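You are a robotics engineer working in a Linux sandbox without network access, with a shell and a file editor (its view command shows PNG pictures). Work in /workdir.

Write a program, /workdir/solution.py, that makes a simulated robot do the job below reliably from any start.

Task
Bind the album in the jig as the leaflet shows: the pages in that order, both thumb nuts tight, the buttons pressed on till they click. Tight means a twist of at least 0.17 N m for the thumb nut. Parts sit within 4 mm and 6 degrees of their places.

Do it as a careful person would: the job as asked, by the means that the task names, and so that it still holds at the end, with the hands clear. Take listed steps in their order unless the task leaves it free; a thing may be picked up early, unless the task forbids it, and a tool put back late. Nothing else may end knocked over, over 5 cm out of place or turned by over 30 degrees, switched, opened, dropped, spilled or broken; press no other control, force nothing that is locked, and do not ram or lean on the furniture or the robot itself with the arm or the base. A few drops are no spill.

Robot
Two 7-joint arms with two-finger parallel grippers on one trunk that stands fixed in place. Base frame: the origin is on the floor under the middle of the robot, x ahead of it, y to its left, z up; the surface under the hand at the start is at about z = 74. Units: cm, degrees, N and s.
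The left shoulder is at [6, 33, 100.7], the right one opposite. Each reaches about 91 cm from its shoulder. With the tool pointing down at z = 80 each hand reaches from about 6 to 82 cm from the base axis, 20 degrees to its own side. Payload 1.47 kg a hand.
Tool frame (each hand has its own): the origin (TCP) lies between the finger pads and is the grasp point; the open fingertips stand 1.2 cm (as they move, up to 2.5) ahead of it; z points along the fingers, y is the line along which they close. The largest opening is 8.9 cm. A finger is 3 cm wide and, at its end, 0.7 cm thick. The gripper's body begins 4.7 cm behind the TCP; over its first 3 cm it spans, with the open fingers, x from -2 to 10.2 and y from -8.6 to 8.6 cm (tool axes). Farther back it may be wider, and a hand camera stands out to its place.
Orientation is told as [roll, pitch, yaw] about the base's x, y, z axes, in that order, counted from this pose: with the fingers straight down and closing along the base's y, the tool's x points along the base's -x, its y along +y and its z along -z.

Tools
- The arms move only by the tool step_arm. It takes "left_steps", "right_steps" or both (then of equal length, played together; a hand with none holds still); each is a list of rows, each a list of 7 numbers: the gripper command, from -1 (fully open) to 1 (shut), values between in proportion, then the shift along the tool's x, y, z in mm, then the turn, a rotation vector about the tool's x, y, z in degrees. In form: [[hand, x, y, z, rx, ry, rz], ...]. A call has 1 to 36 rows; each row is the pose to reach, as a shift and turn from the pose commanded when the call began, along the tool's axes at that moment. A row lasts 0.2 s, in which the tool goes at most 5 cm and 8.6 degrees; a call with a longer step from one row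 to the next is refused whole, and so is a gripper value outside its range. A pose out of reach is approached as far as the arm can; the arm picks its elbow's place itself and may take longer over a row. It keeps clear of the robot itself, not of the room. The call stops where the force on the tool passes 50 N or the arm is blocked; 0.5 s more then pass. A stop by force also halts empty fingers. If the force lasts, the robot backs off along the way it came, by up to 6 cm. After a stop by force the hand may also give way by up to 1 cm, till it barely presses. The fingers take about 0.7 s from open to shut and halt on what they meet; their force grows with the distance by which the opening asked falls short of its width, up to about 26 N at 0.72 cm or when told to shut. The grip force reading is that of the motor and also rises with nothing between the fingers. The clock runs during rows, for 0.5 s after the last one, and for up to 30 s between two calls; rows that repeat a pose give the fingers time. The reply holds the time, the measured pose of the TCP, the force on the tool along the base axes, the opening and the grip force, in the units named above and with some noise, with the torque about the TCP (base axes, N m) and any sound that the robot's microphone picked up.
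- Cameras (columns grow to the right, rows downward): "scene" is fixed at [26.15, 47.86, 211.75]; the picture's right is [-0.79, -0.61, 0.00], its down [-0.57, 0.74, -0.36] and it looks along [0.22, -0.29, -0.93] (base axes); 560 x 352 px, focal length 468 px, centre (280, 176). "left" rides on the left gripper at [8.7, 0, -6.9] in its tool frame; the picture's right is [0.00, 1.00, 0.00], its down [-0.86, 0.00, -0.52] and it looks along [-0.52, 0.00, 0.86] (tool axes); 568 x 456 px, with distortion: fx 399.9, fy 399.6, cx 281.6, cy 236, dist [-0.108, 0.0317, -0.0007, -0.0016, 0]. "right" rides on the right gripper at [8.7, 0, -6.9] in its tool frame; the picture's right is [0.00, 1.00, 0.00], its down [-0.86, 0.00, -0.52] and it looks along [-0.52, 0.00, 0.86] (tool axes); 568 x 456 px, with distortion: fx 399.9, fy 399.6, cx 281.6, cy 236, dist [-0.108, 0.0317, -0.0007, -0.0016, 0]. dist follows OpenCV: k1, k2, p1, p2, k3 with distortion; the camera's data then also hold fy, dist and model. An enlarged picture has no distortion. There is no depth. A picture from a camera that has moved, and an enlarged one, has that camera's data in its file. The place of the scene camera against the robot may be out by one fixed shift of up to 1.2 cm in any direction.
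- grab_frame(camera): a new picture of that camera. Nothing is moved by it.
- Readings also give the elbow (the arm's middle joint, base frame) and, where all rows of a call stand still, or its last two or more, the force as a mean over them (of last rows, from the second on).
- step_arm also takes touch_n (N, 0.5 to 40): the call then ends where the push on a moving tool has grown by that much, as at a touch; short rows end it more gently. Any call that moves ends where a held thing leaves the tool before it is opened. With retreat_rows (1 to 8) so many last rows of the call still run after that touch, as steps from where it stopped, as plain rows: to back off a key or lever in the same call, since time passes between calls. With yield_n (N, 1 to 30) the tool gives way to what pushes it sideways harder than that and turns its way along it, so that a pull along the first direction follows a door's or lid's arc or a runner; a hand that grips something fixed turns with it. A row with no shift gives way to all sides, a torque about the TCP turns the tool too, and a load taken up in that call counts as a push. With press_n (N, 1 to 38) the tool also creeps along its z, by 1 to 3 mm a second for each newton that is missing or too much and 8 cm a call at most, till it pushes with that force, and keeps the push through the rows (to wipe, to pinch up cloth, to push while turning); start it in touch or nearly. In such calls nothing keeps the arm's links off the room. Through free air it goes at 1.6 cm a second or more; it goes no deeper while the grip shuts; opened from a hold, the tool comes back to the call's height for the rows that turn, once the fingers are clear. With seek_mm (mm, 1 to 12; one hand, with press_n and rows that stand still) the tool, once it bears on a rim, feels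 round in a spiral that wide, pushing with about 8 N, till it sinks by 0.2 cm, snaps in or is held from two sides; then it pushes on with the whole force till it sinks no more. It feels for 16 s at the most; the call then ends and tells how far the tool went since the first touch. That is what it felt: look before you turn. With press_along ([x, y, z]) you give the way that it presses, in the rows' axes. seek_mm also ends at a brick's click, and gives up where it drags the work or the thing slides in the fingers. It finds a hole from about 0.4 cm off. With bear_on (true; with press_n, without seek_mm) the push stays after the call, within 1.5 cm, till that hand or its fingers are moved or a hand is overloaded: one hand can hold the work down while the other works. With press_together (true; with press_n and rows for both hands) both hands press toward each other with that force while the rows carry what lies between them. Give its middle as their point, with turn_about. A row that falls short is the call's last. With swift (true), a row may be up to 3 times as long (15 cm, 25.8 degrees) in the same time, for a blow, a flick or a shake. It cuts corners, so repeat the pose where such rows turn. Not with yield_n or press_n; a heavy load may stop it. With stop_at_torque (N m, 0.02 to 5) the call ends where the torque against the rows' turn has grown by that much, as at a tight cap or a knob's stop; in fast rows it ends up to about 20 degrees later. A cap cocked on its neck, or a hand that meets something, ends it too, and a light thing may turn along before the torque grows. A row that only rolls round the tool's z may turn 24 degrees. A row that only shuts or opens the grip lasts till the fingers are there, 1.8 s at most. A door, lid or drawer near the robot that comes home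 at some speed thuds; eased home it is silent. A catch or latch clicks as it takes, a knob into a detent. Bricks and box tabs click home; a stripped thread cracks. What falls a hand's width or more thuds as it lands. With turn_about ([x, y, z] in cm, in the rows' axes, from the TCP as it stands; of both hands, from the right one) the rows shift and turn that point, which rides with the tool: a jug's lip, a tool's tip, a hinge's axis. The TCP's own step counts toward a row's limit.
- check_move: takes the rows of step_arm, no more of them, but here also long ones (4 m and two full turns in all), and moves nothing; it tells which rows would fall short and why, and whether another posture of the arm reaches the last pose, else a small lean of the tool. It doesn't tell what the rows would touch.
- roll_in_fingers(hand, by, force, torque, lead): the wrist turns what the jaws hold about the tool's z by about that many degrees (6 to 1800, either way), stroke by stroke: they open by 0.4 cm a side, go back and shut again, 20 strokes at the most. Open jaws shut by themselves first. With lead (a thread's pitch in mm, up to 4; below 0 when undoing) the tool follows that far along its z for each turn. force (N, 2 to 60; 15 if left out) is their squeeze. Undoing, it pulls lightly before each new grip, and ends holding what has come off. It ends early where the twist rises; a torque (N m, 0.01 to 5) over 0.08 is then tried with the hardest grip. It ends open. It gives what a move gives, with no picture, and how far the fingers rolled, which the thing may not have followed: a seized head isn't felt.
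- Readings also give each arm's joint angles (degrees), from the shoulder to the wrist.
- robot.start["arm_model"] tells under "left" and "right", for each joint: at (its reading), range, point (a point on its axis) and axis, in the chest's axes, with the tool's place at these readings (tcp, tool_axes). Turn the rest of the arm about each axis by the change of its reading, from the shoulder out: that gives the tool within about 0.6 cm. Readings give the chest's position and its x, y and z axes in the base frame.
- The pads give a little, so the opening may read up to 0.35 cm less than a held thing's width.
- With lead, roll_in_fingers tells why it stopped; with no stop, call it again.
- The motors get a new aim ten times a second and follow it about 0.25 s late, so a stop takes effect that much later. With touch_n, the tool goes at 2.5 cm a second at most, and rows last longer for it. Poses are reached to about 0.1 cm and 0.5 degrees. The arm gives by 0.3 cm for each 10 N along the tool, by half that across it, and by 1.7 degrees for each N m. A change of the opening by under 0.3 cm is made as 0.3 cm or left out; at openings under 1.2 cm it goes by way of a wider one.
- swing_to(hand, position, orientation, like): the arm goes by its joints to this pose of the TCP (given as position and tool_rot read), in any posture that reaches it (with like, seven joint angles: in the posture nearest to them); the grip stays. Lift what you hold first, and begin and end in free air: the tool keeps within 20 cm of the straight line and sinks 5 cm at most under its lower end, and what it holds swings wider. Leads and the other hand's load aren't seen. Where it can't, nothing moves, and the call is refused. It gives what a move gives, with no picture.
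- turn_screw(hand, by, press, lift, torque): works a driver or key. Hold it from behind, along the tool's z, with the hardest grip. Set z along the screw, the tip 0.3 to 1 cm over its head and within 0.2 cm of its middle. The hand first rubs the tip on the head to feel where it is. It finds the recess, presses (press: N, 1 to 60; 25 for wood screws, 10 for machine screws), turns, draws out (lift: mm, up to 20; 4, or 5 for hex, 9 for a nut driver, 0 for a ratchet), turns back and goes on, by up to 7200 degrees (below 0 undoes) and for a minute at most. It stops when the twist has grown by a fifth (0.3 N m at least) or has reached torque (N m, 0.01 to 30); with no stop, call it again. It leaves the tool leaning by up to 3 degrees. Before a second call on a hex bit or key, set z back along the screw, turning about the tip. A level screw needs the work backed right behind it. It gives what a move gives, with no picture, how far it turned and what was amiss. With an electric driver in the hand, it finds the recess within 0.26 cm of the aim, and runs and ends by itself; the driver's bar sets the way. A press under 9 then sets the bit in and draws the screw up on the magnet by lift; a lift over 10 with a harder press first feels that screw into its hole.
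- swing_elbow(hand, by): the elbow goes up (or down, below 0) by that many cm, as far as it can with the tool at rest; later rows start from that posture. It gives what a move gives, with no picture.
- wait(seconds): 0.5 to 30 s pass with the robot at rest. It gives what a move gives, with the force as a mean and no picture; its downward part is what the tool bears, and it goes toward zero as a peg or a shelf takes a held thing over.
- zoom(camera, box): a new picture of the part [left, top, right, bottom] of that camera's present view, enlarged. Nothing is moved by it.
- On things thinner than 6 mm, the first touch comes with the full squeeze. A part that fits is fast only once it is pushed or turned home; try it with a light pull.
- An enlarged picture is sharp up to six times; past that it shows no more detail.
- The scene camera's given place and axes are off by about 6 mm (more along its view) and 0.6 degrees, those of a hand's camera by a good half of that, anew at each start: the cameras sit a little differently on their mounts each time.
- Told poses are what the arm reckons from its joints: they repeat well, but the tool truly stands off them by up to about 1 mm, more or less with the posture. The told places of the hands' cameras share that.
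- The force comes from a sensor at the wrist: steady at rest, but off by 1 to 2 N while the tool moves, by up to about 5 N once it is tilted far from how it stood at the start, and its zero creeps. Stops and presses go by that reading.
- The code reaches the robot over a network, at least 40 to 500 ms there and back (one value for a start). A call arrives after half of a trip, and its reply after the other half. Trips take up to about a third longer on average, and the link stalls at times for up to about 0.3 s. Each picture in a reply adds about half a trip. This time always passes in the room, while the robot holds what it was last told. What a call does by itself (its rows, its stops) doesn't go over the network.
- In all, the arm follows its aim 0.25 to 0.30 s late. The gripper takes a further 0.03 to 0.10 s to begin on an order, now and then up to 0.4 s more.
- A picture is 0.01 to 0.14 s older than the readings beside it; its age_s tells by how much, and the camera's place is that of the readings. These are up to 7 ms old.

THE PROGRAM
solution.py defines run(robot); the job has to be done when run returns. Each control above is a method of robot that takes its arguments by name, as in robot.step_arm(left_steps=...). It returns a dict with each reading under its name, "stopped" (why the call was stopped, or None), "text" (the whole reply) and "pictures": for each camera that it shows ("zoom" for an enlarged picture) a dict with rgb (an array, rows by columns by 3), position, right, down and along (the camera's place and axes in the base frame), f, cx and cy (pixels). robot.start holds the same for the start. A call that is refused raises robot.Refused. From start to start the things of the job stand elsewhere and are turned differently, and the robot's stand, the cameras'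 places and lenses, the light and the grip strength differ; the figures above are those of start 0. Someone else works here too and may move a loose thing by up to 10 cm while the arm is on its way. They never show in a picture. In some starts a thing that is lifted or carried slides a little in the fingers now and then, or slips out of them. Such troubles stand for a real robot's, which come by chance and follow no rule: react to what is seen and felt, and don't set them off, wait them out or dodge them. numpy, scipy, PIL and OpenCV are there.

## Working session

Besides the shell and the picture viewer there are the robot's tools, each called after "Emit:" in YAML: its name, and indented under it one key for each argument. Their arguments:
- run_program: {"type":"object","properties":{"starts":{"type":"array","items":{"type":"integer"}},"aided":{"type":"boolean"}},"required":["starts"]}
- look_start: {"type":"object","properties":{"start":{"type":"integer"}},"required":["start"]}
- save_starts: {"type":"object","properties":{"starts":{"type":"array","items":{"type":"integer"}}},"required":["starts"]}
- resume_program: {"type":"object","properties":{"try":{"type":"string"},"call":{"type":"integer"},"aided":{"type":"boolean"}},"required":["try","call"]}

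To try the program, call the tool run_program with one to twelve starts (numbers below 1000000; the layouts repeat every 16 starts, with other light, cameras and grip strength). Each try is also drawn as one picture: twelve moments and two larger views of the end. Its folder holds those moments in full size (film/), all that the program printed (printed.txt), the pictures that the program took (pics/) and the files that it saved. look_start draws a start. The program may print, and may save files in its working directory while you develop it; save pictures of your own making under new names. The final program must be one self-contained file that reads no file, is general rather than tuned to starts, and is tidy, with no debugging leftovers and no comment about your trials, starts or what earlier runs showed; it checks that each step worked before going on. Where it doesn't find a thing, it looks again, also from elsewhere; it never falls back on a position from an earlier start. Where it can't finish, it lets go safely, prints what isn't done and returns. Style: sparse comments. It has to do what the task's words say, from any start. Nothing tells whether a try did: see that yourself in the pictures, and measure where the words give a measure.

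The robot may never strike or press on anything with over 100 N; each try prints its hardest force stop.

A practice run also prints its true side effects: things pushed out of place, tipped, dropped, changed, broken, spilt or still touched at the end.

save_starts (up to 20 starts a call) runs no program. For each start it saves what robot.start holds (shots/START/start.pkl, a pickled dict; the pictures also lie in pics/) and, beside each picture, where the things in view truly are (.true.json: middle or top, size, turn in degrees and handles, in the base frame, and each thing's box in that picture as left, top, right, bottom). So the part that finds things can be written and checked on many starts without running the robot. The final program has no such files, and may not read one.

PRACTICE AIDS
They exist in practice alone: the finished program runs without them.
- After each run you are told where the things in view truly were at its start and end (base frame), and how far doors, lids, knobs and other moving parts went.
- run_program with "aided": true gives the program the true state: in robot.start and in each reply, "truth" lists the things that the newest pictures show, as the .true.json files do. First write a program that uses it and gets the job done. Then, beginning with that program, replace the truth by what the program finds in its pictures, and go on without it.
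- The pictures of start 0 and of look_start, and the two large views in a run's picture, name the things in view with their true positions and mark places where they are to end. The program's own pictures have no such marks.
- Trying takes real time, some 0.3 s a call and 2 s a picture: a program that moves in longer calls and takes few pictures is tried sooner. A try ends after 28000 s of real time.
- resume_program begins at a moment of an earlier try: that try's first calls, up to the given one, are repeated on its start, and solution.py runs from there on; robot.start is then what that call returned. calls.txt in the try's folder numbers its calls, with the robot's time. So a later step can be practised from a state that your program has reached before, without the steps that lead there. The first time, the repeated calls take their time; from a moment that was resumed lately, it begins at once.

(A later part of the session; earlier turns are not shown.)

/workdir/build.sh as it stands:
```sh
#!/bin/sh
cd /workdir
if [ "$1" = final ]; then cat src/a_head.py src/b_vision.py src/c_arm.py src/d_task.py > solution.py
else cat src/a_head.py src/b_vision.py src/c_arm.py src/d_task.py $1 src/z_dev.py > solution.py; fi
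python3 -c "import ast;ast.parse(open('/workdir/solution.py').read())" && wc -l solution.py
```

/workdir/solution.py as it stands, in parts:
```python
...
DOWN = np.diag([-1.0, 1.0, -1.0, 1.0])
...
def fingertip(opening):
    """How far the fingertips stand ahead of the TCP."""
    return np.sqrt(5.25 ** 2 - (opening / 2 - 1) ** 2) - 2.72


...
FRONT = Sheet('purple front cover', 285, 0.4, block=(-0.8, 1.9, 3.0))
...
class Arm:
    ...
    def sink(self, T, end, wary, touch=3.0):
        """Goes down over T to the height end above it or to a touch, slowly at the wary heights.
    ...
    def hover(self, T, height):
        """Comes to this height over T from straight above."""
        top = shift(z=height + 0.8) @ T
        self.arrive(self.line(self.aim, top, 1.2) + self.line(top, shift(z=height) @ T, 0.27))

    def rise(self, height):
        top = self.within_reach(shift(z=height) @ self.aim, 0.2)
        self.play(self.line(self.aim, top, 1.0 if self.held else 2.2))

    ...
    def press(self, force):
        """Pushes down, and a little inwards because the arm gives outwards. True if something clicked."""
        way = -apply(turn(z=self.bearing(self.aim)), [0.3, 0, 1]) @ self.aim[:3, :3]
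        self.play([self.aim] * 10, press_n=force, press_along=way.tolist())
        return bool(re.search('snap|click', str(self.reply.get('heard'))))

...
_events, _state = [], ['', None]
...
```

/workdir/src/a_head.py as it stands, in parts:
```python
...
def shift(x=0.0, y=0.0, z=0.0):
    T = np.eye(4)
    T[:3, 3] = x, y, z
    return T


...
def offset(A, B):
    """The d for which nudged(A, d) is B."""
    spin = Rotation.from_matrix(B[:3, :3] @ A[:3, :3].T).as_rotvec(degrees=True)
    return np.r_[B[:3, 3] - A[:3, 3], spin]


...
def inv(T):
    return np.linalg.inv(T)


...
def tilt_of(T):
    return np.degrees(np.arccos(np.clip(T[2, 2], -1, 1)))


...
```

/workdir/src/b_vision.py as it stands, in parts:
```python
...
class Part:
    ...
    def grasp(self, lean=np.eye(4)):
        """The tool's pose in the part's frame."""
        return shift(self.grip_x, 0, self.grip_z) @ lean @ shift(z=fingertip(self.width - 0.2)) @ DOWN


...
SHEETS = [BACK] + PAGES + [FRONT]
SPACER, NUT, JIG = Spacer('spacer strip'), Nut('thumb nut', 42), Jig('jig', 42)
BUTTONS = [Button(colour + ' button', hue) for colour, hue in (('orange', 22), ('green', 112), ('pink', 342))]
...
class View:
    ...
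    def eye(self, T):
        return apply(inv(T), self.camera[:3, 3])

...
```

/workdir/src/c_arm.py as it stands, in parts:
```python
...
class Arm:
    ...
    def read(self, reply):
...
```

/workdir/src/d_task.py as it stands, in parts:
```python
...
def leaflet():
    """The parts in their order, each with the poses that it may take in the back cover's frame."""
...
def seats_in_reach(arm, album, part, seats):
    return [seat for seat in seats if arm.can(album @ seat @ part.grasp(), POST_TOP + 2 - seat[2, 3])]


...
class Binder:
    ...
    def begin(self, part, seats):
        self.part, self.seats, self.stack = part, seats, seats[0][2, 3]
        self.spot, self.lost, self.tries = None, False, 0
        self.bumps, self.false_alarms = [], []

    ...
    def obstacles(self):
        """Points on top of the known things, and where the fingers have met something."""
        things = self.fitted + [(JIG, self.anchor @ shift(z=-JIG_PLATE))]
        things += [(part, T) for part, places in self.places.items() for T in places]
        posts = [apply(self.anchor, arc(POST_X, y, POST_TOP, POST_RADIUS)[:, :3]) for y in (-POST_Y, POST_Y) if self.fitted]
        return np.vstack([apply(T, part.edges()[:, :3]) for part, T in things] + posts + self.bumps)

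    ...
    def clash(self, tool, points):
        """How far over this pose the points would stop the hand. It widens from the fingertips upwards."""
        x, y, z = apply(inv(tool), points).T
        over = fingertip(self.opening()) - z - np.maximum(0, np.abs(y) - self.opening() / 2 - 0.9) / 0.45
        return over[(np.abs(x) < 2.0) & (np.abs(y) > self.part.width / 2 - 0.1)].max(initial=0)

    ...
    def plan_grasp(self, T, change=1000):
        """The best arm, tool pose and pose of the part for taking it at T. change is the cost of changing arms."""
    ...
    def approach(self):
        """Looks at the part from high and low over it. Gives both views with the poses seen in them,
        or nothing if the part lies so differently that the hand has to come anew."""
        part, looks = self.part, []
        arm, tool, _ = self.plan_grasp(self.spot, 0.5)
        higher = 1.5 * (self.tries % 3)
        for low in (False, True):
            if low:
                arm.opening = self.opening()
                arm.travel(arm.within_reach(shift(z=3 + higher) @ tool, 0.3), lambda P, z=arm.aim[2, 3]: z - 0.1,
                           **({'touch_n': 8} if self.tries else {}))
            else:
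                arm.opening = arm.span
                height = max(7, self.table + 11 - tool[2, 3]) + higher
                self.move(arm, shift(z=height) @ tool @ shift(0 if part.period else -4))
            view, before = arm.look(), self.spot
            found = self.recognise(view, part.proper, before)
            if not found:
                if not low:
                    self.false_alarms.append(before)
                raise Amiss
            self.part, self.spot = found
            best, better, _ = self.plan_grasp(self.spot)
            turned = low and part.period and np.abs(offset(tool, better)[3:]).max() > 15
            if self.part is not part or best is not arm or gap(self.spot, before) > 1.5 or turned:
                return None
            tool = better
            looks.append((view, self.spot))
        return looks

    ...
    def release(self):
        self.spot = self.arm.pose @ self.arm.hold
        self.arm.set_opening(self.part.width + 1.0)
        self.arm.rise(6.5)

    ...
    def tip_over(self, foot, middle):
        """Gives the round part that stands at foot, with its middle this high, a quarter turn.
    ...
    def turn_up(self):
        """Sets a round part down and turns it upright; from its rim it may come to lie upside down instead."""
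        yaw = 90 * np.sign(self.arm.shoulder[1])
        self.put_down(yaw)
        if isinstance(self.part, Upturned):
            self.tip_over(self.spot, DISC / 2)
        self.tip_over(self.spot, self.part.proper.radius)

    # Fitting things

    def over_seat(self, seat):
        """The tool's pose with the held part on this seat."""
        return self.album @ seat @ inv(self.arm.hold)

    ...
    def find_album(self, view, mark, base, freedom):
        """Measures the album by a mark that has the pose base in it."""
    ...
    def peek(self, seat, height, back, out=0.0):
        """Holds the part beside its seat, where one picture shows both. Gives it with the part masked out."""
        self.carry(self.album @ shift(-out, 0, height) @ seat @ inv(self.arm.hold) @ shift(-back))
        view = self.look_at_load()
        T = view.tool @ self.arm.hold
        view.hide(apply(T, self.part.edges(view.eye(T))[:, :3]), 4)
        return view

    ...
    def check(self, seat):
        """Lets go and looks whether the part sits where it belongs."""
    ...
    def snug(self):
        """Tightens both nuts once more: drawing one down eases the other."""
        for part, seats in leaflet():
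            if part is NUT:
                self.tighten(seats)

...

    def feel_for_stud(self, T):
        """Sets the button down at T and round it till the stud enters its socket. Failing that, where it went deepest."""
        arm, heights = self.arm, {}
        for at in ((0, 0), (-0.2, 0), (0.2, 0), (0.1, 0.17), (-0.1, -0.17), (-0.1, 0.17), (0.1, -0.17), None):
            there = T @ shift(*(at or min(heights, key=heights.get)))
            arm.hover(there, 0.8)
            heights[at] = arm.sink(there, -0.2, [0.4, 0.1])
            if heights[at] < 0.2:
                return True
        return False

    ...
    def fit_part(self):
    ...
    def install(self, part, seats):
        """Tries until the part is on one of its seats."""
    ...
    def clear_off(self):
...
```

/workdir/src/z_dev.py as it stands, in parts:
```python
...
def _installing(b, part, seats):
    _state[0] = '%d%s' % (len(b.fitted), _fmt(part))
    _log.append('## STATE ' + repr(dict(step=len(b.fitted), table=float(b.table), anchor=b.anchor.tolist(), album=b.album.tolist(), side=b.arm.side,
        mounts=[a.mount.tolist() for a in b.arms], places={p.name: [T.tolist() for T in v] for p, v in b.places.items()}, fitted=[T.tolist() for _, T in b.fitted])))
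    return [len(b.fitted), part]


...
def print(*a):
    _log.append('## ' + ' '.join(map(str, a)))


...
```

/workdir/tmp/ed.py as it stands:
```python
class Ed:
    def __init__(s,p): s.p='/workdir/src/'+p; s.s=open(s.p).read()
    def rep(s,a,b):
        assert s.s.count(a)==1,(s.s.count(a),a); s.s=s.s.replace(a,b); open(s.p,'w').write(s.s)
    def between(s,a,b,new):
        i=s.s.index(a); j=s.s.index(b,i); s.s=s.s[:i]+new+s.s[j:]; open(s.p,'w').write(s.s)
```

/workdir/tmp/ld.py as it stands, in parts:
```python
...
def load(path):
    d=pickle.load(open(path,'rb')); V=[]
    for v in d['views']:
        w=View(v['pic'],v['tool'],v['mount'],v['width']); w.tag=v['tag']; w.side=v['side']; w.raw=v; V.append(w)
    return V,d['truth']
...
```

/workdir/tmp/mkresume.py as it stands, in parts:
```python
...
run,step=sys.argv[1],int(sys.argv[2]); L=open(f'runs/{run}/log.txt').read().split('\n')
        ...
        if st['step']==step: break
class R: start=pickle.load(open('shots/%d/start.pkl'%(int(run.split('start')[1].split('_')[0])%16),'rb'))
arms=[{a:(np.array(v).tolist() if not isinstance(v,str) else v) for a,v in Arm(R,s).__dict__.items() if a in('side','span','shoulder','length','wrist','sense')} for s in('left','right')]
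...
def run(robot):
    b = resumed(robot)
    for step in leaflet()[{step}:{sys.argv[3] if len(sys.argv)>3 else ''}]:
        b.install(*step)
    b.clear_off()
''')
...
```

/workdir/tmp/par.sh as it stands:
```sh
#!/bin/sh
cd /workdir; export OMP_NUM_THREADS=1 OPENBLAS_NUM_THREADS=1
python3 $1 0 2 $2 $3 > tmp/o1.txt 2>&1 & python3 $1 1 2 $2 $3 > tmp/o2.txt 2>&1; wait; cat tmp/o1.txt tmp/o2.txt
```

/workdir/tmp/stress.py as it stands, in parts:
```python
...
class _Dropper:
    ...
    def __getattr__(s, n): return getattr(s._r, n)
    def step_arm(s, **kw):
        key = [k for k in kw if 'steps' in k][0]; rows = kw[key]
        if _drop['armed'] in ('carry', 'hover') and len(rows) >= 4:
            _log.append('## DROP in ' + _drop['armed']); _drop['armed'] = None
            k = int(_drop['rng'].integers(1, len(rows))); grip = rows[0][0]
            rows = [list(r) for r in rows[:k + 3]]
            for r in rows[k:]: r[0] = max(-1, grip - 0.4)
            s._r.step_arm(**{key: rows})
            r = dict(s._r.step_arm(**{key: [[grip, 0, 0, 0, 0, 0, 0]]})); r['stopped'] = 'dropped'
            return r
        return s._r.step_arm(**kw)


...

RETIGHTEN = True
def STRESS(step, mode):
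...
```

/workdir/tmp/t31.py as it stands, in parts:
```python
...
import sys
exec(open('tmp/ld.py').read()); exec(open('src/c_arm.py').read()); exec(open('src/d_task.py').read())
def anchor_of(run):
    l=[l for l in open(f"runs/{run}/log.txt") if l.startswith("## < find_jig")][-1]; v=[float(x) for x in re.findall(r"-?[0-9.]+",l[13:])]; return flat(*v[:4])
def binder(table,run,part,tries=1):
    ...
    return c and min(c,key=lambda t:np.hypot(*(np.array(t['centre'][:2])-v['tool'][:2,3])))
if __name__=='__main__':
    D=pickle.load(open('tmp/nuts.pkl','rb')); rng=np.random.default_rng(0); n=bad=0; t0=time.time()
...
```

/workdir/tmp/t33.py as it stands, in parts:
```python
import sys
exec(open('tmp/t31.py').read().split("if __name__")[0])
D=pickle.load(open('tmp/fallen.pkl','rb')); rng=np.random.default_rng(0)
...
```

```bash
cd /workdir && python3 - <<'EOF'
exec(open('/workdir/tmp/ed.py').read())
d=Ed('d_task.py')
d.rep("                if not low:\n                    self.false_alarms","                if not (low or part.period):\n                    self.false_alarms")
EOF
cat > tmp/t36.py <<'EOF'
import sys
exec(open('tmp/t31.py').read().split("if __name__")[0])
def rebuild(run,st):
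    class R: start=pickle.load(open('shots/%d/start.pkl'%(int(run.split('start')[1].split('_')[0])%16),'rb'))
    b=Binder(R); b.table,b.album,b.anchor=st['table'],np.array(st['album']),np.array(st.get('anchor',st['album']))
    b.arm=b.arms[st['side']=='right']
    b.fitted=[(s[0],np.array(T)) for s,T in zip(leaflet(),st['fitted'])]
    b.places={p:[np.array(T) for T in st['places'][p.name]] for p in [JIG,SPACER,NUT]+SHEETS+BUTTONS}
    return b
def states(run):
    return [eval(l[l.index('{'):]) for l in open(f'runs/{run}/log.txt') if l.startswith('## STATE')]
if __name__=='__main__':
  runs=sorted(glob.glob('runs/022_*')+glob.glob('runs/021_*')+glob.glob('runs/019_*'))
  for run in [r[5:] for r in runs][int(sys.argv[1])::2]:
    out=[]; tmax=0
    for st in states(run):
        try: b=rebuild(run,st)
        except Exception as e: out.append(repr(e)); break
        part,seats=leaflet()[st['step']]; b.begin(part,seats)
        if not b.places[part]: out.append('%d:none'%st['step']); continue
        T=b.places[part].pop(0); t0=time.time()
        arm,tool,tw=b.plan_grasp(T,0.5); c=b.clash(tool,b.obstacles()); m=offset(np.eye(4),inv(tw@part.grasp())@tool); tmax=max(tmax,time.time()-t0)
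        if c>0 or np.abs(m).max()>0.5 or not seats_in_reach(arm,b.anchor,part,seats): out.append('%d%s %s clash %.2f %s tilt %.0f'%(st['step'],part.name[:4],arm.side[0],c,np.round(m,1).tolist(),tilt_of(T)))
    print(run,'%.1fs'%tmax,*out,sep=' | ')
EOF
tmp/par.sh tmp/t36.py
```

```text
019_start32 | 0.0s | 1spac l clash 0.00 [-0.0, 0.1, 0.0, 3.0, 0.0, 0.0] tilt 0
019_start34 | 0.1s | 1spac l clash 0.00 [-0.0, 0.1, 0.0, 2.9, 0.6, -0.0] tilt 0 | 9:none
019_start39 | 0.1s | 13oran r clash 0.00 [0.0, -0.0, -0.0, -0.0, -0.0, 0.0] tilt 0
019_start41 | 0.1s | 4:none | 13oran r clash 0.00 [-0.0, -0.0, -0.0, -0.0, 0.0, -0.0] tilt 0
019_start45 | 0.0s
021_start0 | 0.0s
021_start13 | 0.0s
021_start45 | 0.0s
022_start48 | 0.1s | 3spac l clash 0.00 [-0.0, 0.1, 0.0, 3.0, 0.0, -0.0] tilt 0 | 6red  l clash 0.00 [-0.0, -0.1, 0.0, -2.9, 0.6, -0.0] tilt 0 | 8blue r clash 0.00 [-0.0, 0.0, 0.0, 0.0, 0.0, 0.0] tilt 0 | 10purp r clash 0.00 [-0.0, 0.0, -0.0, 0.0, 0.0, -0.0] tilt 0 | 11thum r clash 0.00 [-0.1, -0.1, 0.0, -2.4, 1.8, -0.0] tilt 0
022_start50 | 0.0s | 1spac l clash 0.00 [-0.1, 0.3, 0.0, 5.9, 1.2, -0.0] tilt 0
022_start52 | 0.1s | 11thum r clash 0.00 [-1.1, 0.1, -0.1, 2.8, 24.2, 0.0] tilt 24
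022_start54 | 0.1s | 2yell r clash 0.00 [-0.0, -0.0, 0.0, -0.0, 0.0, 0.0] tilt 0 | 8blue r clash 0.00 [-0.0, 0.0, 0.0, 0.0, 0.0, -0.0] tilt 0 | 10purp r clash 0.00 [-0.0, -0.0, -0.0, -0.0, 0.0, 0.0] tilt 0 | 12thum l clash 0.00 [0.9, 0.0, -0.1, 1.1, -20.2, -0.0] tilt 20 | 13oran r clash 0.00 [0.0, -0.0, -0.0, -0.0, -0.0, 0.0] tilt 0 | 15pink r clash 0.00 [-0.0, -0.0, -0.0, -0.0, 0.0, 0.0] tilt 0
022_start57 | 0.0s | 0brow l clash 0.00 [-0.0, -0.0, -0.0, -0.5, 0.8, 0.0] tilt 1
022_start60 | 0.1s | 8blue r clash 0.00 [-0.0, -0.0, 0.0, -0.0, 0.0, -0.0] tilt 0 | 10purp r clash 0.00 [-0.0, -0.0, -0.0, -0.0, 0.0, -0.0] tilt 0 | 11thum l clash 0.00 [-0.9, 0.0, -0.1, 0.4, 20.9, -0.0] tilt 21 | 12thum l clash 0.00 [1.1, 0.1, -0.1, 1.1, -23.4, -0.0] tilt 23 | 13oran r clash 0.00 [-0.0, -0.0, -0.0, -0.0, 0.0, -0.0] tilt 0
019_start33 | 0.1s | 1spac l clash 0.00 [-0.0, 0.1, 0.0, 3.0, 0.4, 0.0] tilt 0 | 9:none | 13oran r clash 0.00 [-0.1, 0.0, 0.0, 0.1, 3.0, 0.0] tilt 0
019_start37 | 0.1s | 9:none | 11thum r clash 0.00 [-1.1, -0.1, -0.1, -1.8, 23.2, 0.0] tilt 23
019_start40 | 0.1s | 0brow l clash 0.00 [-0.0, -0.0, 0.0, -0.0, 0.0, 0.0] tilt 0 | 4teal l clash 0.00 [-0.0, -0.0, 0.0, -0.0, 0.0, -0.0] tilt 0 | 6red  l clash 0.00 [0.0, -0.0, -0.0, -0.0, -0.0, 0.0] tilt 0
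019_start42 | 0.0s
019_start46 | 0.1s | 1spac l clash 0.00 [-0.0, 0.1, 0.0, 3.0, 0.5, 0.0] tilt 0 | 12thum r clash 0.00 [-1.2, -0.0, -0.1, -0.0, 26.7, 0.0] tilt 27 | 13oran r clash 0.00 [-0.1, 0.0, 0.0, 0.0, 3.0, -0.0] tilt 0
021_start10 | 0.0s
021_start2 | 0.0s
021_start5 | 0.0s
022_start49 | 0.1s | 0brow l clash 0.00 [-0.0, -0.0, -0.0, -0.5, 0.9, -0.0] tilt 1 | 1spac l clash 0.00 [-0.0, 0.1, 0.0, 3.0, 0.4, 0.0] tilt 0
022_start51 | 0.1s | 8blue r clash 0.00 [0.0, -0.0, -0.0, -0.0, -0.0, 0.0] tilt 0 | 10purp r clash 0.00 [0.0, -0.0, 0.0, -0.0, -0.0, 0.0] tilt 0
022_start53 | 0.1s | 9:none | 11thum r clash 0.00 [-1.1, -0.1, -0.1, -1.4, 24.1, -0.0] tilt 24 | 12thum r clash 0.00 [-1.1, 0.1, -0.1, 2.3, 23.7, 0.0] tilt 24
022_start56 | 0.0s | 0brow l clash 0.00 [-0.0, -0.0, 0.0, -0.0, 0.0, 0.0] tilt 0
022_start58 | 0.1s | 9:none | 12thum l clash 0.00 [1.1, 0.1, -0.1, 2.3, -24.9, -0.0] tilt 25
022_start61 | 0.1s | 8blue r clash 0.00 [-0.0, 0.0, 0.0, 0.0, 0.0, 0.0] tilt 0 | 10purp r clash 0.00 [-0.0, -0.0, -0.0, -0.0, 0.0, 0.0] tilt 0 | 12:none
```

```bash
cd /workdir && python3 - <<'EOF'
s=open('/workdir/tmp/mkresume.py').read()
s=s.replace("    return b\n","    b.jolted = False; b.begin(None, [shift(z=5.3)])\n    return b\n")
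s=s.replace("""        b.install(*step)
    b.clear_off()""","""        if step[0] is BUTTONS[0]: b.snug()
        b.install(*step)
    if b.jolted: b.snug()
    b.clear_off()""")
open('/workdir/tmp/mkresume.py','w').write(s)
EOF
for s in 12 13 14 15; do python3 tmp/mkresume.py 022_start53 $s; done; grep -n "calibrate\|feel_table" runs/022_start53/log.txt | head; head -3 runs/026_start53/log.txt | cut -c1-200; cat runs/026_start53/printed.txt | tail -3
```

```text
resume at call 438 step 12
resume at call 485 step 13
resume at call 633 step 14
resume at call 633 step 15
31:## < feel_table 74.17
32:## > calibrate r
42:## < calibrate [0.08, -0.22, 0.02, 0.08, -0.06, 0.03]
52:## < feel_table 73.99
53:## > calibrate l
63:## < calibrate [-0.3, 0.38, -0.36, -0.03, -0.04, -0.06]
1 t=1373 step_arm r {} n=4 [56.13, -0.75, 83.59] [0.3, 0.2, 179.8] w=1.91 F=[0.3, 0.8, -0.3] M=[-0.08, 0.0, 0.04] J=[32, 32, 1, 95, -1, 53, 34] stop=None
2 t=1375 step_arm r {'touch_n': 1.5} n=5 [56.2, -0.81, 83.18] [-0.1, -0.1, 179.8] w=1.91 F=[0.3, 0.7, 0.4] M=[-0.08, 0.02, 0.04] J=[32, 32, 1, 95, 0, 52, 33] stop=stopped in row 5 (right hand): the fo
     {'stopped in row 5 (right hand)': "the force on the tool changed by as much as was asked; the commanded pose now lies on the row's line, as far along as the tool got"}
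(56.23 -1.18) 0.22 | (56.00 -1.20) 0.21 | (55.96 -1.20) 0.21 | (55.84 -1.14) -0.06 | (55.79 -1.11) -0.06
[('purple', [59.0, 3.4, 80.2], -90.0), ('thumb ', [55.9, 9.3, 80.7], -122.0), ('thumb ', [61.9, 9.3, 80.7], 127.0)]
calls 76 real 272 s | sim 1477.4 
```

```bash
cd /workdir && python3 tmp/mkresume.py 022_start53 13 && ./build.sh tmp/resume.py
```

```text
resume at call 485 step 13
1549 solution.py
```

Emit:
resume_program:
  try: "022_start53"
  call: 485
  aided: true

```text
start 53: the program ran to its end; ended at 1763 s after 188 calls; force stops 0; side effects: none; picture: runs/029_start53/film.png
truly, at the start (base frame, cm): binding jig middle [59.0, 3.5, 74.7], turned -90.0 degrees; brown back cover middle [61.0, 37.2, 77.8], turned -90.0 degrees; spacer strip middle [49.4, 22.8, 75.5], turned 0.0 degrees; yellow album page middle [48.2, -28.1, 75.1], turned -93.0 degrees; spacer strip middle [55.2, 22.8, 75.5], turned 0.0 degrees; teal album page middle [50.4, 37.2, 75.1], turned -90.0 degrees; spacer strip middle [61.0, 22.8, 75.5], turned 0.0 degrees; red album page middle [71.6, 37.2, 75.1], turned -90.0 degrees; spacer strip middle [66.8, 22.8, 75.5], turned 0.0 degrees; blue album page middle [69.4, -29.3, 75.1], turned -93.0 degrees; spacer strip middle [72.6, 22.8, 75.5], turned 0.0 degrees; purple front cover middle [58.8, -28.7, 75.1], turned -93.0 degrees; thumb nut middle [65.1, -10.4, 74.9], turned 148.0 degrees; thumb nut middle [55.9, -9.8, 74.9], turned -81.0 degrees; pink snap button middle [65.6, -14.8, 75.6], turned 87.0 degrees; green snap button middle [60.6, -14.5, 75.6], turned 87.0 degrees
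truly, at the end (base frame, cm): binding jig middle [59.0, 3.5, 74.7], turned -90.0 degrees; brown back cover middle [59.0, 3.6, 78.0], turned -91.0 degrees; spacer strip middle [59.2, 9.5, 79.3], turned -91.0 degrees; yellow album page middle [59.0, 3.6, 76.3], turned -91.0 degrees; spacer strip middle [59.1, 9.4, 78.4], turned 90.0 degrees; teal album page middle [58.9, 3.5, 77.3], turned -91.0 degrees; spacer strip middle [59.1, 9.4, 77.4], turned 89.0 degrees; red album page middle [59.0, 3.6, 78.2], turned -91.0 degrees; spacer strip middle [59.1, 9.4, 76.5], turned 90.0 degrees; blue album page middle [59.0, 3.5, 79.2], turned -91.0 degrees; spacer strip middle [59.1, 9.4, 75.5], turned 89.0 degrees; purple front cover middle [59.1, 3.5, 80.2], turned -91.0 degrees; thumb nut middle [56.1, 9.5, 80.7], turned -113.0 degrees; thumb nut middle [62.1, 9.4, 80.7], turned 126.0 degrees; pink snap button middle [62.0, -1.0, 80.5], turned 17.0 degrees; green snap button middle [59.0, -1.0, 80.5], turned 46.0 degrees
calls 188 real 1033 s | sim 1763.4 13orange:press_on@34 13orange:fit_part@44 14green:fit_part@77 15pink:fit_part@110 15pink:check@130 15pink:fit_part@139 15pink:take@151
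```

```bash
cd /workdir; cat tmp/lg.py | head -30; grep -v "^## STATE" runs/029_start53/log.txt | grep "^##\|heard" | cut -c1-170 | sed 's/, /,/g' | head -120
```

```text
import sys,re
# lg.py run from to
L=open(f'runs/{sys.argv[1]}/log.txt').read().split('\n')
a,b=int(sys.argv[2]),int(sys.argv[3]); n=0
for l in L:
    m=re.match(r'(\d+) ',l)
    if m: n=int(m.group(1))
    if a<=n<=b and not l.startswith("     {'stopped in"):
        l=l.replace('the force on the tool changed by as much as was asked','TOUCH').replace("; the commanded pose now lies on the row's line, as far along as the tool got",'').replace('step_arm ','').replace(' stop=None','').replace(', ',',').replace('stopped in ','')
        print(l[:int(sys.argv[4]) if len(sys.argv)>4 else 220])
## > tighten 
##   fit v0 thumb q=0.88 d=[-0.04,-0.08,0.02,-0.0,-0.0,-0.0]
## < sink (0.07,to,0.00,[0.06,-0.05,0.05,0.09,0.02],[0.0,0.4,-0.5])
## < roll (True,<56.14 9.43 83.17 y129.1 t0.2>)
## > tighten 
##   fit v1 thumb q=0.92 d=[-0.1,-0.04,0.07,0.0,-0.0,-0.0]
## < sink (0.08,to,0.00,[0.01,0.02,0.09,-0.05,0.02],[0.2,0.3,-0.6])
## < roll (True,<62.09 9.41 83.22 y138.3 t0.1>)
## > install (13,orange)
## < search (orange,None,(orange,<70.60 -15.25 75.20 y-0.0 t0.0>))
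## < recognise (v2,orange,<70.60 -15.07 75.19 y-0.0 t0.0>,0.89)
## < recognise (v3,orange,<70.49 -15.15 75.19 y-0.0 t0.0>,0.89)
## < sink (-0.02,to,0.00,[0.06,-0.1,-0.17,-0.15,-0.3],[0.4,0.4,-0.2])
## < take (r,True,1.87,[0.03,0.0,0.01,-0.2,-0.1,0.3])
##   fit v4 orange q=0.80 d=[0.05,0.0,-0.04,-0.0,0.0,0.0]
## < look_at_load [0.07,0.0,-0.03,-0.2,-0.1,0.3]
##   fit v4 purple q=0.93 d=[-0.01,0.07,0.22,-0.25,-0.56,-0.13]
## < find_album [0.04,-0.04,0.22,-0.55,0.25,-0.13]
## < sink (0.03,to,-0.20,[0.0,0.03,0.06,0.05,-0.05],[0.5,0.8,0.4])
## < press (False,20,<56.08 -0.91 82.57 y179.4 t0.8>,[1.3,1.0,19.2])
##   fit v5 orange q=0.85 d=[-0.1,-0.05,-0.0,0.0,0.0,-0.0]
## < check [0.1,0.05,-0.0,-0.0,-0.0,0.0]
## < sink (0.40,to,-0.40,[0.03,-0.04,-0.04,0.05,0.15],[0.0,0.4,0.7])
## !! Amiss  in press_on:1326 (fit_part) hold=<-0.07 0.00 2.81 y-0.3 t0.2>
## < search (orange,<56.13 -0.87 80.37 y179.8 t0.6>,(orange,<56.31 -0.76 80.34 y-0.0 t1.4>))
## < recognise (v7,orange,<56.51 -0.77 81.04 y0.0 t6.5>,0.91)
## < recognise (v8,orange,<56.52 -0.66 80.99 y-0.3 t10.4>,0.83)
## < sink (-0.02,to,0.00,[0.01,0.07,0.09,0.05,0.1],[0.4,0.5,-0.7])
## < take (r,False,1.91,[0.13,0.0,-0.15,-0.04,-10.44,-0.11])
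## !! Amiss  in fit_part:1337 (fit_part) hold=<-0.13 0.00 2.93 y0.1 t10.4>
## > put_down orange
## < sink (0.38,to,-0.60,[0.04,-0.01,-0.1,-0.2,-0.1],[0.5,0.9,0.2])
## < put_down <37.90 3.54 73.99 y180.0 t0.0>
## < recognise (v9,orange,<38.15 3.57 74.59 y180.0 t0.0>,0.94)
## < recognise (v10,orange,<38.24 3.65 74.59 y180.0 t0.0>,0.91)
## < sink (-0.02,to,0.00,[-0.04,-0.03,0.0,-0.14,0.2],[0.3,0.9,-0.7])
## < take (r,True,1.95,[-0.03,0.0,0.02,-0.1,-0.2,-0.2])
##   fit v11 orange q=0.79 d=[0.11,0.04,-0.04,0.0,0.0,0.0]
## < look_at_load [0.08,0.04,-0.02,-0.1,-0.2,-0.2]
##   fit v11 purple q=0.94 d=[0.0,0.1,0.28,-0.12,-0.53,-0.1]
## < find_album [0.09,-0.05,0.28,-0.53,0.12,-0.1]
## < sink (0.01,to,-0.20,[0.01,0.03,0.13,0.28,0.02],[0.7,0.7,0.0])
## < press (False,20,<56.01 -0.97 82.52 y-179.9 t0.9>,[-0.6,-0.5,19.8])
##   fit v12 orange q=0.91 d=[-0.2,-0.05,0.07,0.0,-0.0,-0.0]
## < check [0.21,0.05,0.07,-0.0,0.0,-0.0]
## < sink (-0.10,to,-0.40,[0.01,0.01,-0.27,0.08,-0.28],[-0.2,0.5,0.2])
     {'heard': 'snap'}
     TEXT time_s: 1495.6 | heard: snap
## < press (True,26,<56.18 -0.90 83.52 y179.6 t0.9>,[-4.0,-2.0,29.1])
## > install (14,green)
## < search (green,None,(green,<60.61 -14.72 75.20 y-0.0 t0.0>))
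## < recognise (v13,green,<60.54 -14.51 75.19 y-0.0 t0.0>,0.88)
## < recognise (v14,green,<60.43 -14.62 75.19 y-0.0 t0.0>,0.89)
## < sink (0.01,to,0.00,[0.01,0.05,0.12,-0.07,0.0],[0.3,1.0,-0.5])
## < take (r,False,1.91,[0.02,0.0,-0.03,0.1,-0.1,-0.1])
## !! Amiss  in fit_part:1337 (fit_part) hold=<-0.02 0.00 2.81 y0.1 t0.1>
## > put_down green
## < sink (0.26,to,-0.60,[0.05,0.01,0.1,-0.1,-0.1],[0.4,1.0,-0.2])
## < put_down <38.01 3.56 73.99 y180.0 t0.0>
## < recognise (v15,green,<38.04 3.64 74.59 y180.0 t0.0>,0.85)
## < recognise (v16,green,<38.12 3.73 74.59 y-180.0 t0.0>,0.82)
## < sink (-0.02,to,0.00,[0.05,0.04,-0.28,0.0,-0.2],[0.1,0.8,-0.3])
## < take (r,True,1.95,[0.04,0.0,0.01,0.3,0.1,0.1])
##   fit v17 green q=0.80 d=[0.08,0.02,-0.03,-0.0,0.0,0.0]
## < look_at_load [0.13,0.02,-0.02,0.3,0.1,0.1]
##   fit v17 purple q=0.87 d=[0.1,0.01,0.24,0.17,-0.45,0.35]
## < find_album [0.03,-0.14,0.24,-0.45,-0.17,0.35]
## < sink (0.04,to,-0.20,[-0.02,0.05,-0.05,0.07,-0.12],[0.2,0.8,0.5])
## < press (False,20,<59.06 -1.09 82.52 y-179.7 t1.3>,[-0.8,-0.9,21.5])
##   fit v18 green q=0.89 d=[-0.09,0.03,0.14,-0.0,-0.0,-0.0]
## < check [0.09,-0.03,0.14,0.0,0.0,-0.0]
## < sink (-0.13,to,-0.40,[0.02,0.03,-0.35,-0.03,0.08],[0.3,0.2,0.2])
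     {'heard': 'snap'}
     TEXT time_s: 1553.9 | heard: snap
## < press (True,26,<59.05 -1.04 83.54 y-179.7 t1.3>,[-3.3,-1.4,29.0])
## > install (15,pink)
## < search (pink,None,(pink,<65.22 -14.72 74.00 y0.0 t0.0>))
## < recognise (v19,pink,<65.52 -14.93 75.44 y-1.7 t16.4>,0.86)
## < recognise (v20,pink,<65.76 -14.62 75.83 y-1.6 t14.5>,0.80)
## < sink (-0.03,to,0.00,[0.03,-0.04,-0.14,-0.03,-0.3],[0.4,0.4,-0.7])
## < take (r,False,1.95,[0.09,0.0,-0.18,0.24,-14.41,0.31])
## !! Amiss  in fit_part:1337 (fit_part) hold=<-0.09 0.00 2.95 y-0.3 t14.4>
## > put_down pink
## < sink (-0.14,to,-0.60,[-0.06,-0.04,-0.0,0.2,0.4],[0.4,0.4,-0.6])
## < put_down <37.82 3.51 73.99 y180.0 t0.0>
## < recognise (v21,pink,<38.06 3.62 74.59 y180.0 t0.0>,0.92)
## < recognise (v22,pink,<37.95 3.45 73.99 y180.0 t0.0>,0.87)
## < sink (-0.02,to,0.00,[-0.02,-0.02,-0.21,0.07,0.2],[0.4,0.7,-0.3])
## < take (r,True,1.99,[-0.05,0.0,0.01,-0.1,0.2,-0.2])
##   fit v23 pink q=0.79 d=[0.04,0.01,-0.04,-0.0,0.0,0.0]
## < look_at_load [-0.01,0.01,-0.03,-0.1,0.2,-0.2]
##   fit v23 purple q=0.81 d=[0.13,0.15,0.3,-0.66,-0.78,0.63]
## < find_album [0.1,-0.2,0.3,-0.78,0.66,0.63]
## < sink (0.01,to,-0.20,[0.08,0.01,-0.13,0.04,0.01],[0.8,0.6,2.2])
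## < press (False,20,<62.35 -1.07 82.55 y-179.5 t0.4>,[1.7,-0.2,20.4])
##   fit v24 pink q=0.87 d=[-0.47,-0.01,0.11,0.0,-0.0,-0.0]
## !! Amiss  in check:1232 (check) hold=<0.01 0.01 2.81 y0.2 t0.2>
## < search (pink,<62.65 -1.04 80.51 y-179.5 t1.0>,(pink,<62.89 -1.35 81.59 y-0.0 t1.8>))
## < recognise (v26,pink,<62.86 -0.97 81.25 y0.0 t6.0>,0.93)
## < recognise (v27,pink,<62.86 -0.96 80.97 y0.0 t8.9>,0.87)
## < sink (0.03,to,0.00,[0.07,-0.0,-0.29,-0.08,0.08],[0.2,0.7,-0.2])
## < take (r,False,1.95,[0.13,0.0,-0.15,-0.04,-8.9,-0.06])
## !! Amiss  in fit_part:1337 (fit_part) hold=<-0.13 0.00 2.92 y0.1 t8.9>
## > put_down pink
## < sink (0.36,to,-0.60,[0.04,-0.04,0.1,0.2,0.1],[0.5,1.2,0.1])
## < put_down <37.88 3.51 73.99 y180.0 t0.0>
## < recognise (v28,pink,<37.93 3.63 74.59 y180.0 t0.0>,0.91)
## < recognise (v29,pink,<38.01 3.71 74.59 y180.0 t0.0>,0.90)
## < sink (0.01,to,0.00,[0.03,-0.0,0.07,-0.21,-0.0],[0.5,1.0,-0.2])
## !! Amiss  in take:1120 (take) hold=<-0.13 0.00 2.92 y0.1 t8.9>
## < search (pink,<38.01 3.71 74.59 y180.0 t0.0>,(pink,<37.70 3.54 73.99 y0.0 t0.0>))
## < recognise (v31,pink,<37.79 3.60 73.99 y0.0 t0.0>,0.92)
## < recognise (v32,pink,<37.84 3.55 73.99 y-0.0 t0.0>,0.88)
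## < sink (0.06,to,0.00,[0.03,-0.04,-0.28,0.0,-0.2],[-0.1,0.9,-0.8])
## < take (l,True,1.99,[0.06,0.0,-0.08,-0.2,-0.2,0.2])
##   fit v33 pink q=0.86 d=[-0.01,-0.03,0.04,0.0,-0.0,-0.0]
## < look_at_load [0.05,-0.03,-0.05,-0.2,-0.2,0.2]
##   fit v33 purple q=0.82 d=[0.09,0.03,-0.03,-0.92,-1.16,0.87]
## < find_album [-0.05,-0.19,-0.03,-1.16,0.92,0.87]
## < sink (0.07,to,-0.20,[-0.0,-0.01,-0.04,-0.12,-0.04],[0.0,0.6,0.1])
```

```bash
cd /workdir && python3 tmp/lg.py 029_start53 26 35 200; echo; python3 tmp/lg.py 029_start53 58 68 200; grep -n "def press_on" -A28 src_old4/d_task.py
```

```text
26 t=1406 r {} n=7 [56.16,-0.92,83.99] [0.9,-0.1,179.7] w=1.87 F=[0.6,0.8,-0.1] M=[-0.1,0.05,0.04] J=[33,32,0,94,-1,54,34]
27 t=1408 r {'touch_n': 3.0} n=7 [56.11,-0.86,83.2] [0.7,-0.2,179.4] w=1.87 F=[0.5,0.8,0.4] M=[-0.09,0.03,0.04] J=[33,33,0,95,-1,53,34] stop=row 7 (right hand): TOUCH
## < sink (0.03,to,-0.20,[0.0,0.03,0.06,0.05,-0.05],[0.5,0.8,0.4])
28 t=1411 r {'press_n': 20,'press_along': [-0.2483627623474785,0.15110524878336337,1.0027378231966957]} n=10 [56.08,-0.91,82.57] [-0.2,0.8,179.4] w=1.87 F=[1.3,1.0,19.2] M=[0.06,0.08,0.03] J=[32,32,0,
     TEXT time_s: 1410.8
## < press (False,20,<56.08 -0.91 82.57 y179.4 t0.8>,[1.3,1.0,19.2])
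29 t=1413 r {} n=1 [56.1,-0.92,82.8] [-0.2,0.8,179.4] w=2.96 F=[0.3,0.8,-0.2] M=[-0.09,0.0,0.04] J=[32,32,0,97,-1,50,34]
30 t=1414 r {} n=3 [55.67,-1.2,87.42] [0.6,-0.3,179.4] w=2.96 F=[0.4,0.5,-0.7] M=[-0.04,0.02,0.04] J=[32,28,0,94,-1,58,34]
31 grab_frame {'camera': 'right'} view=5
##   fit v5 orange q=0.85 d=[-0.1,-0.05,-0.0,0.0,0.0,-0.0]
## < check [0.1,0.05,-0.0,-0.0,-0.0,0.0]
32 t=1416 r {} n=5 [56.13,-0.76,84.36] [0.6,-0.3,179.4] w=0.00 F=[0.3,0.7,-0.7] M=[-0.07,0.01,0.04] J=[32,32,0,94,-1,55,34]
33 t=1418 r {'touch_n': 3.0} n=5 [56.17,-0.88,84.1] [0.6,-0.3,179.9] w=0.00 F=[0.0,0.4,0.7] M=[-0.05,0.02,0.05] J=[32,32,0,94,-1,54,33] stop=row 3 (right hand): TOUCH
## < sink (0.40,to,-0.40,[0.03,-0.04,-0.04,0.05,0.15],[0.0,0.4,0.7])
34 t=1419 r {} n=3 [56.16,-0.81,90.52] [0.6,-0.3,180.0] w=0.00 F=[0.3,0.7,-0.6] M=[-0.07,-0.01,0.04] J=[32,28,1,90,-1,63,33]
## !! Amiss  in press_on:1326 (fit_part) hold=<-0.07 0.00 2.81 y-0.3 t0.2>
35 t=1421 r {} n=5 [59.52,-1.13,98.04] [-0.1,14.0,179.9] w=8.89 F=[0.1,0.7,-0.4] M=[-0.06,-0.04,0.0] J=[35,20,-2,92,-8,56,37]

58 t=1481 r {} n=7 [56.21,-0.92,83.94] [0.5,-0.3,-180.0] w=1.95 F=[0.4,0.8,-0.5] M=[-0.08,0.0,0.05] J=[35,32,-3,94,2,54,32]
59 t=1483 r {'touch_n': 3.0} n=7 [56.14,-0.84,83.23] [0.5,-0.2,-180.0] w=1.95 F=[0.7,0.7,0.0] M=[-0.05,0.03,0.05] J=[35,33,-3,95,2,53,32] stop=row 7 (right hand): TOUCH
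## < sink (0.01,to,-0.20,[0.01,0.03,0.13,0.28,0.02],[0.7,0.7,0.0])
60 t=1486 r {'press_n': 20,'press_along': [-0.25385462680792875,0.15111712501175667,1.0013597969643022]} n=10 [56.01,-0.97,82.52] [-0.5,0.7,-179.9] w=1.91 F=[-0.6,-0.5,19.8] M=[0.13,0.06,0.08] J=[35,3
     TEXT time_s: 1485.5
## < press (False,20,<56.01 -0.97 82.52 y-179.9 t0.9>,[-0.6,-0.5,19.8])
61 t=1488 r {} n=1 [56.05,-0.92,82.7] [-0.4,0.7,-179.9] w=2.92 F=[-0.1,0.9,0.8] M=[-0.05,0.03,0.03] J=[35,32,-2,97,2,50,32]
62 t=1489 r {} n=3 [55.61,-1.1,87.42] [0.5,0.2,-179.9] w=2.96 F=[0.3,0.8,-0.5] M=[-0.08,-0.01,0.04] J=[35,28,-3,95,1,57,32]
63 grab_frame {'camera': 'right'} view=12
##   fit v12 orange q=0.91 d=[-0.2,-0.05,0.07,0.0,-0.0,-0.0]
## < check [0.21,0.05,0.07,-0.0,0.0,-0.0]
64 t=1491 r {} n=5 [56.27,-0.86,84.43] [0.8,-0.2,179.6] w=0.00 F=[0.3,0.7,-0.3] M=[-0.07,0.0,0.05] J=[35,32,-3,94,1,55,32]
65 t=1493 r {'touch_n': 3.0} n=5 [56.28,-0.84,83.73] [0.8,-0.2,179.5] w=0.00 F=[-0.2,0.5,0.2] M=[-0.08,-0.04,0.05] J=[35,32,-3,94,1,54,32] stop=row 5 (right hand): TOUCH
## < sink (-0.10,to,-0.40,[0.01,0.01,-0.27,0.08,-0.28],[-0.2,0.5,0.2])
66 t=1496 r {'press_n': 26,'press_along': [-0.24999600240695674,0.15347053103043679,1.0019724521591284]} n=10 [56.18,-0.9,83.52] [0.0,0.9,179.6] w=0.00 F=[-4.0,-2.0,29.1] M=[-0.16,0.16,0.04] J=[35,32,
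     {'heard': 'snap'}
     TEXT time_s: 1495.6 | heard: snap
## < press (True,26,<56.18 -0.90 83.52 y179.6 t0.9>,[-4.0,-2.0,29.1])
67 t=1497 r {} n=3 [55.81,-1.25,87.81] [0.8,-0.2,179.6] w=0.00 F=[0.3,0.6,-0.8] M=[-0.06,0.0,0.04] J=[35,28,-2,93,1,59,33]
## STATE {'step': 14,'table': 73.99005952414696,'anchor': [[-0.0021482774169944195,0.9999976924494074,0.0,58.976325240747755],[-0.9999976924494074,-0.0021482774169944195,0.0,3.5483953370702874],[0.0,0
## > install (14,green)
## < search (green,None,(green,<60.61 -14.72 75.20 y-0.0 t0.0>))
68 t=1498 r {} n=1 [55.77,-1.26,90.05] [0.5,-0.5,179.6] w=8.89 F=[0.6,0.8,-0.8] M=[-0.08,0.04,0.04] J=[34,27,-2,92,1,62,32]
407:    def press_on(self, seat):
408-        arm = self.arm
409-        self.find_album(self.peek(seat, 2.5, 4), FRONT, shift(z=self.stack - FRONT.thickness), [0.3, 0.3, 0.1, 1, 1, 1])
410-        arm.hover(self.over_seat(seat), 1.0)
411-        arm.sink(self.over_seat(seat), -0.2, [0.4, 0.1])
412-        for options in ({'press_n': 20}, {'press_n': 30, 'seek_mm': 4}):
413-            arm.play([arm.aim] * 10, **options)
414-            if re.search('snap|click', str(arm.reply.get('heard'))):
415-                self.release()
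416-                return
417-        raise Amiss
418-
419-    def fit_part(self):
420-        neat = self.take()
421-        arm, part = self.arm, self.part
422-        seats = seats_in_reach(arm, self.anchor, part, self.seats)
423-        if not (part is NUT and self.on_seat(arm.pose @ arm.hold, 0.4, 1.0)):
424-            arm.rise(1.5)
425-            if not (neat and seats):
426-                raise Amiss
427-        seat = min(seats or self.seats, key=lambda seat: abs(arm.winding(self.anchor @ seat @ DOWN)))
428-        way = {BACK: self.lay_back, NUT: self.screw_on}.get(part, self.press_on if part in BUTTONS else self.thread)
429-        way(seat)
430-
431-    def install(self, part, seats):
432-        """Tries until the part is on one of its seats."""
433-        self.begin(part, seats)
434-        for self.tries in range(10):
435-            try:
```

```bash
cd /workdir && python3 tmp/lg.py 029_start53 168 190 190 | tail -32; cat tmp/bp.py
```

```text
172 t=1720 l {} n=2 [61.68,-0.7,90.03] [1.3,-0.8,-179.5] w=3.63 F=[-0.1,0.7,-0.8] M=[-0.11,-0.03,0.01] J=[39,40,-12,72,10,69,26]
173 t=1721 swing_elbow l {'hand': 'left','by': 15} n=0 [61.68,-0.71,90.04] [1.3,-0.8,-179.5] w=3.63 F=[-0.1,0.9,-1.1] M=[-0.12,-0.02,0.0] J=[39,40,-12,71,10,69,26]
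     TEXT time_s: 1720.6
174 t=1722 swing_to l {'hand': 'left','position': [55.982393671028056,9.38847617936707,89.99005952414696],'orientation': [1.4617444842927676,-0.22694765289254806,150.74607376857296],'like': 
     TEXT time_s: 1722.2
175 t=1724 l {} n=3 [55.99,9.45,87.0] [1.7,-0.2,150.7] w=3.63 F=[0.1,0.5,-0.4] M=[-0.07,-0.01,0.01] J=[24,22,1,105,2,54,-6]
176 grab_frame {'camera': 'left'} view=34
##   fit v34 thumb q=0.87 d=[0.01,-0.04,0.08,-0.0,-0.0,-0.0]
177 t=1727 l {'touch_n': 3.0} n=11 [56.04,9.45,83.06] [1.7,-0.2,150.7] w=3.63 F=[0.0,0.8,-0.6] M=[-0.13,-0.01,0.01] J=[24,25,1,107,2,48,-6]
## < sink (0.01,to,0.00,[0.04,0.02,-0.22,0.09,-0.05],[0.0,0.8,-0.6])
178 t=1739 roll_in_fingers l {'hand': 'left','by': 360,'torque': 0.25,'lead': 1.0} n=0 [56.05,9.55,83.06] [1.5,0.3,138.6] w=3.74 F=[0.2,0.4,-0.8] M=[-0.06,0.03,0.0] J=[22,25,3,107,0,48,-17] 
     {'fingers rolled': 10.0,'strokes': 2}
     TEXT time_s: 1738.9 | fingers rolled: 10.0 | strokes: 2 | stopped: the twist at the wrist rose to the torque asked for
## < roll (True,<56.05 9.55 83.06 y138.6 t1.5>)
179 t=1740 l {} n=1 [56.05,9.55,83.06] [1.5,0.3,138.6] w=3.74 F=[0.2,0.5,-0.9] M=[-0.07,0.02,0.0] J=[22,25,3,107,0,48,-17]
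180 t=1741 l {} n=3 [56.07,9.5,89.53] [1.5,0.3,138.6] w=3.74 F=[-0.2,0.7,-1.1] M=[-0.1,-0.03,0.0] J=[22,20,4,103,0,57,-17]
## > tighten 
181 t=1743 l {} n=4 [62.01,9.51,86.88] [1.6,-0.4,150.8] w=3.74 F=[0.1,0.9,-1.0] M=[-0.13,0.0,0.0] J=[21,32,1,89,1,60,-7]
182 grab_frame {'camera': 'left'} view=35
##   fit v35 thumb q=0.91 d=[-0.04,-0.04,0.14,-0.0,-0.0,-0.0]
183 t=1746 l {'touch_n': 3.0} n=10 [62.06,9.5,83.04] [1.6,-0.4,150.8] w=3.74 F=[-0.3,0.5,-0.5] M=[-0.07,-0.05,0.01] J=[21,35,1,91,1,55,-8]
## < sink (0.03,to,0.00,[0.03,0.02,-0.04,0.22,0.05],[-0.3,0.5,-0.5])
184 t=1758 roll_in_fingers l {'hand': 'left','by': 360,'torque': 0.25,'lead': 1.0} n=0 [62.08,9.49,83.04] [1.4,0.2,138.0] w=3.74 F=[-0.3,0.7,-0.6] M=[-0.11,-0.06,0.0] J=[19,35,4,91,-1,54,-19
     {'fingers rolled': 10.0,'strokes': 2}
     TEXT time_s: 1757.6 | fingers rolled: 10.0 | strokes: 2 | stopped: the twist at the wrist rose to the torque asked for
## < roll (True,<62.08 9.49 83.04 y138.0 t1.4>)
185 t=1758 l {} n=1 [62.08,9.49,83.04] [1.4,0.2,138.0] w=3.74 F=[-0.3,0.7,-0.7] M=[-0.11,-0.05,0.0] J=[19,35,4,91,-1,54,-19]
186 t=1760 l {} n=3 [62.04,9.48,89.56] [1.4,0.2,138.1] w=3.74 F=[-0.1,0.9,-0.8] M=[-0.14,-0.02,-0.01] J=[19,30,4,87,-1,63,-19]
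187 t=1762 swing_to l {'hand': 'left','position': [40.0,38.0,95.99005952414696],'orientation': [0.0,0.0,180.0],'like': [-8.370740382146998,0.0,0.0,110.0,0.0,70.0,-8.370740382147005]} n=0 [39
     TEXT time_s: 1762.0
188 t=1763 l {} n=3 [40.03,38.02,95.98] [-0.1,-0.2,-180.0] w=3.74 F=[0.1,0.6,-0.6] M=[-0.09,0.01,0.0] J=[-2,-24,-5,141,-2,63,-6]

import sys,re,glob,ast
import numpy as np
for f in sorted(glob.glob('runs/0[12]*/log.txt')):
    L=open(f).read().split('\n')
    for i,l in enumerate(L):
        if "press_n': 20" in l and 'step_arm' in l:
            def P(l):
                m=re.search(r'n=\d+ (\[[^]]*\]) (\[[^]]*\]) w=([\d.]+) F=(\[[^]]*\])',l); return np.array(eval(m.group(1))),eval(m.group(2)),float(m.group(3)),eval(m.group(4))
            j=max(k for k in range(i) if 'touch_n' in L[k])
            a=P(L[j]); b=P(l)
            fa=[x for x in L[j-8:j] if 'find_album' in x]
            hd=[x for x in L[j-8:j] if 'look_at_load' in x]
            sk=[x for x in L[j:i] if '< sink' in x]
            heard='snap' in L[i+1] or 'click' in L[i+1]
            print(f[5:16],l.split()[3],'OK ' if heard else 'no ',a[0],np.round(b[0]-a[0],2),b[3],sk[0][11:16] if sk else '',fa[-1][15:].replace(' ','') if fa else '',hd[-1][17:38].replace(' ','') if hd else '')
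```

```bash
cd /workdir && python3 - <<'EOF'
exec(open('/workdir/tmp/ed.py').read())
d=Ed('d_task.py')
d.between("    def feel_for_stud(self","    def fit_part(self",'''    def press_held(self, T):
        """Presses the button on at T, or else where it sinks deeper round T. True once it has clicked."""
        arm, lowest = self.arm, np.inf
        for at in ((0, 0), (-0.2, 0), (0.2, 0), (0.1, 0.17), (-0.1, -0.17), (-0.1, 0.17), (0.1, -0.17), (0, 0)):
            arm.hover(T @ shift(*at), 0.8)
            height = arm.sink(T @ shift(*at), -0.4, [0.4, 0.1, -0.2])
            if height < lowest - 0.14 and arm.press(20):
                return True
            lowest, self.jolted = min(lowest, height), True
        return False

    def press_on(self, seat):
        arm, cover = self.arm, shift(z=self.stack - FRONT.thickness)
        self.find_album(self.peek(seat, 2.5, 4), FRONT, cover, [0.3, 0.3, 0.1, 1, 1, 1])
        if self.press_held(self.over_seat(seat)):
            return self.release()
        self.check(seat)
        arm.opening = 0.0
        top = self.spot @ shift(z=self.part.height + fingertip(0)) @ DOWN
        arm.hover(top, 0.8)
        clicked = arm.sink(top, -0.4, [0.3, 0.0]) < 0.55 and arm.press(26)
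        arm.rise(6.5)
        if not clicked:
            raise Amiss

''')
s=open('/workdir/tmp/stress.py').read()
s=s[:s.index('RETIGHTEN = True')]+'''RETIGHTEN = False
def STRESS(step, mode):
    if mode == 0: return 0.3 if step in (0, 2, 4, 6, 8, 10) else 0.4 if step < 11 else 0.4
    return 0.0 if step < 11 else 0.8
'''
s=s.replace("    def step_arm(s, **kw):\n","    def step_arm(s, **kw):\n        if _state[1].n > 850: raise RuntimeError('call limit')\n")
open('/workdir/tmp/stress.py','w').write(s)
EOF
./build.sh tmp/stress.py; python3 -m pyflakes solution.py 2>/dev/null | head; cp -r src src_old5
```

```text
1593 solution.py
```

```bash
cd /workdir && python3 - <<'EOF'
exec(open('/workdir/tmp/ed.py').read())
d=Ed('d_task.py')
d.rep("        self.tip_over(self.spot, self.part.proper.radius)\n","        self.tip_over(self.spot, self.part.proper.radius)\n        self.part = self.part.proper\n")
EOF
./build.sh tmp/stress.py
```

```text
1594 solution.py
```

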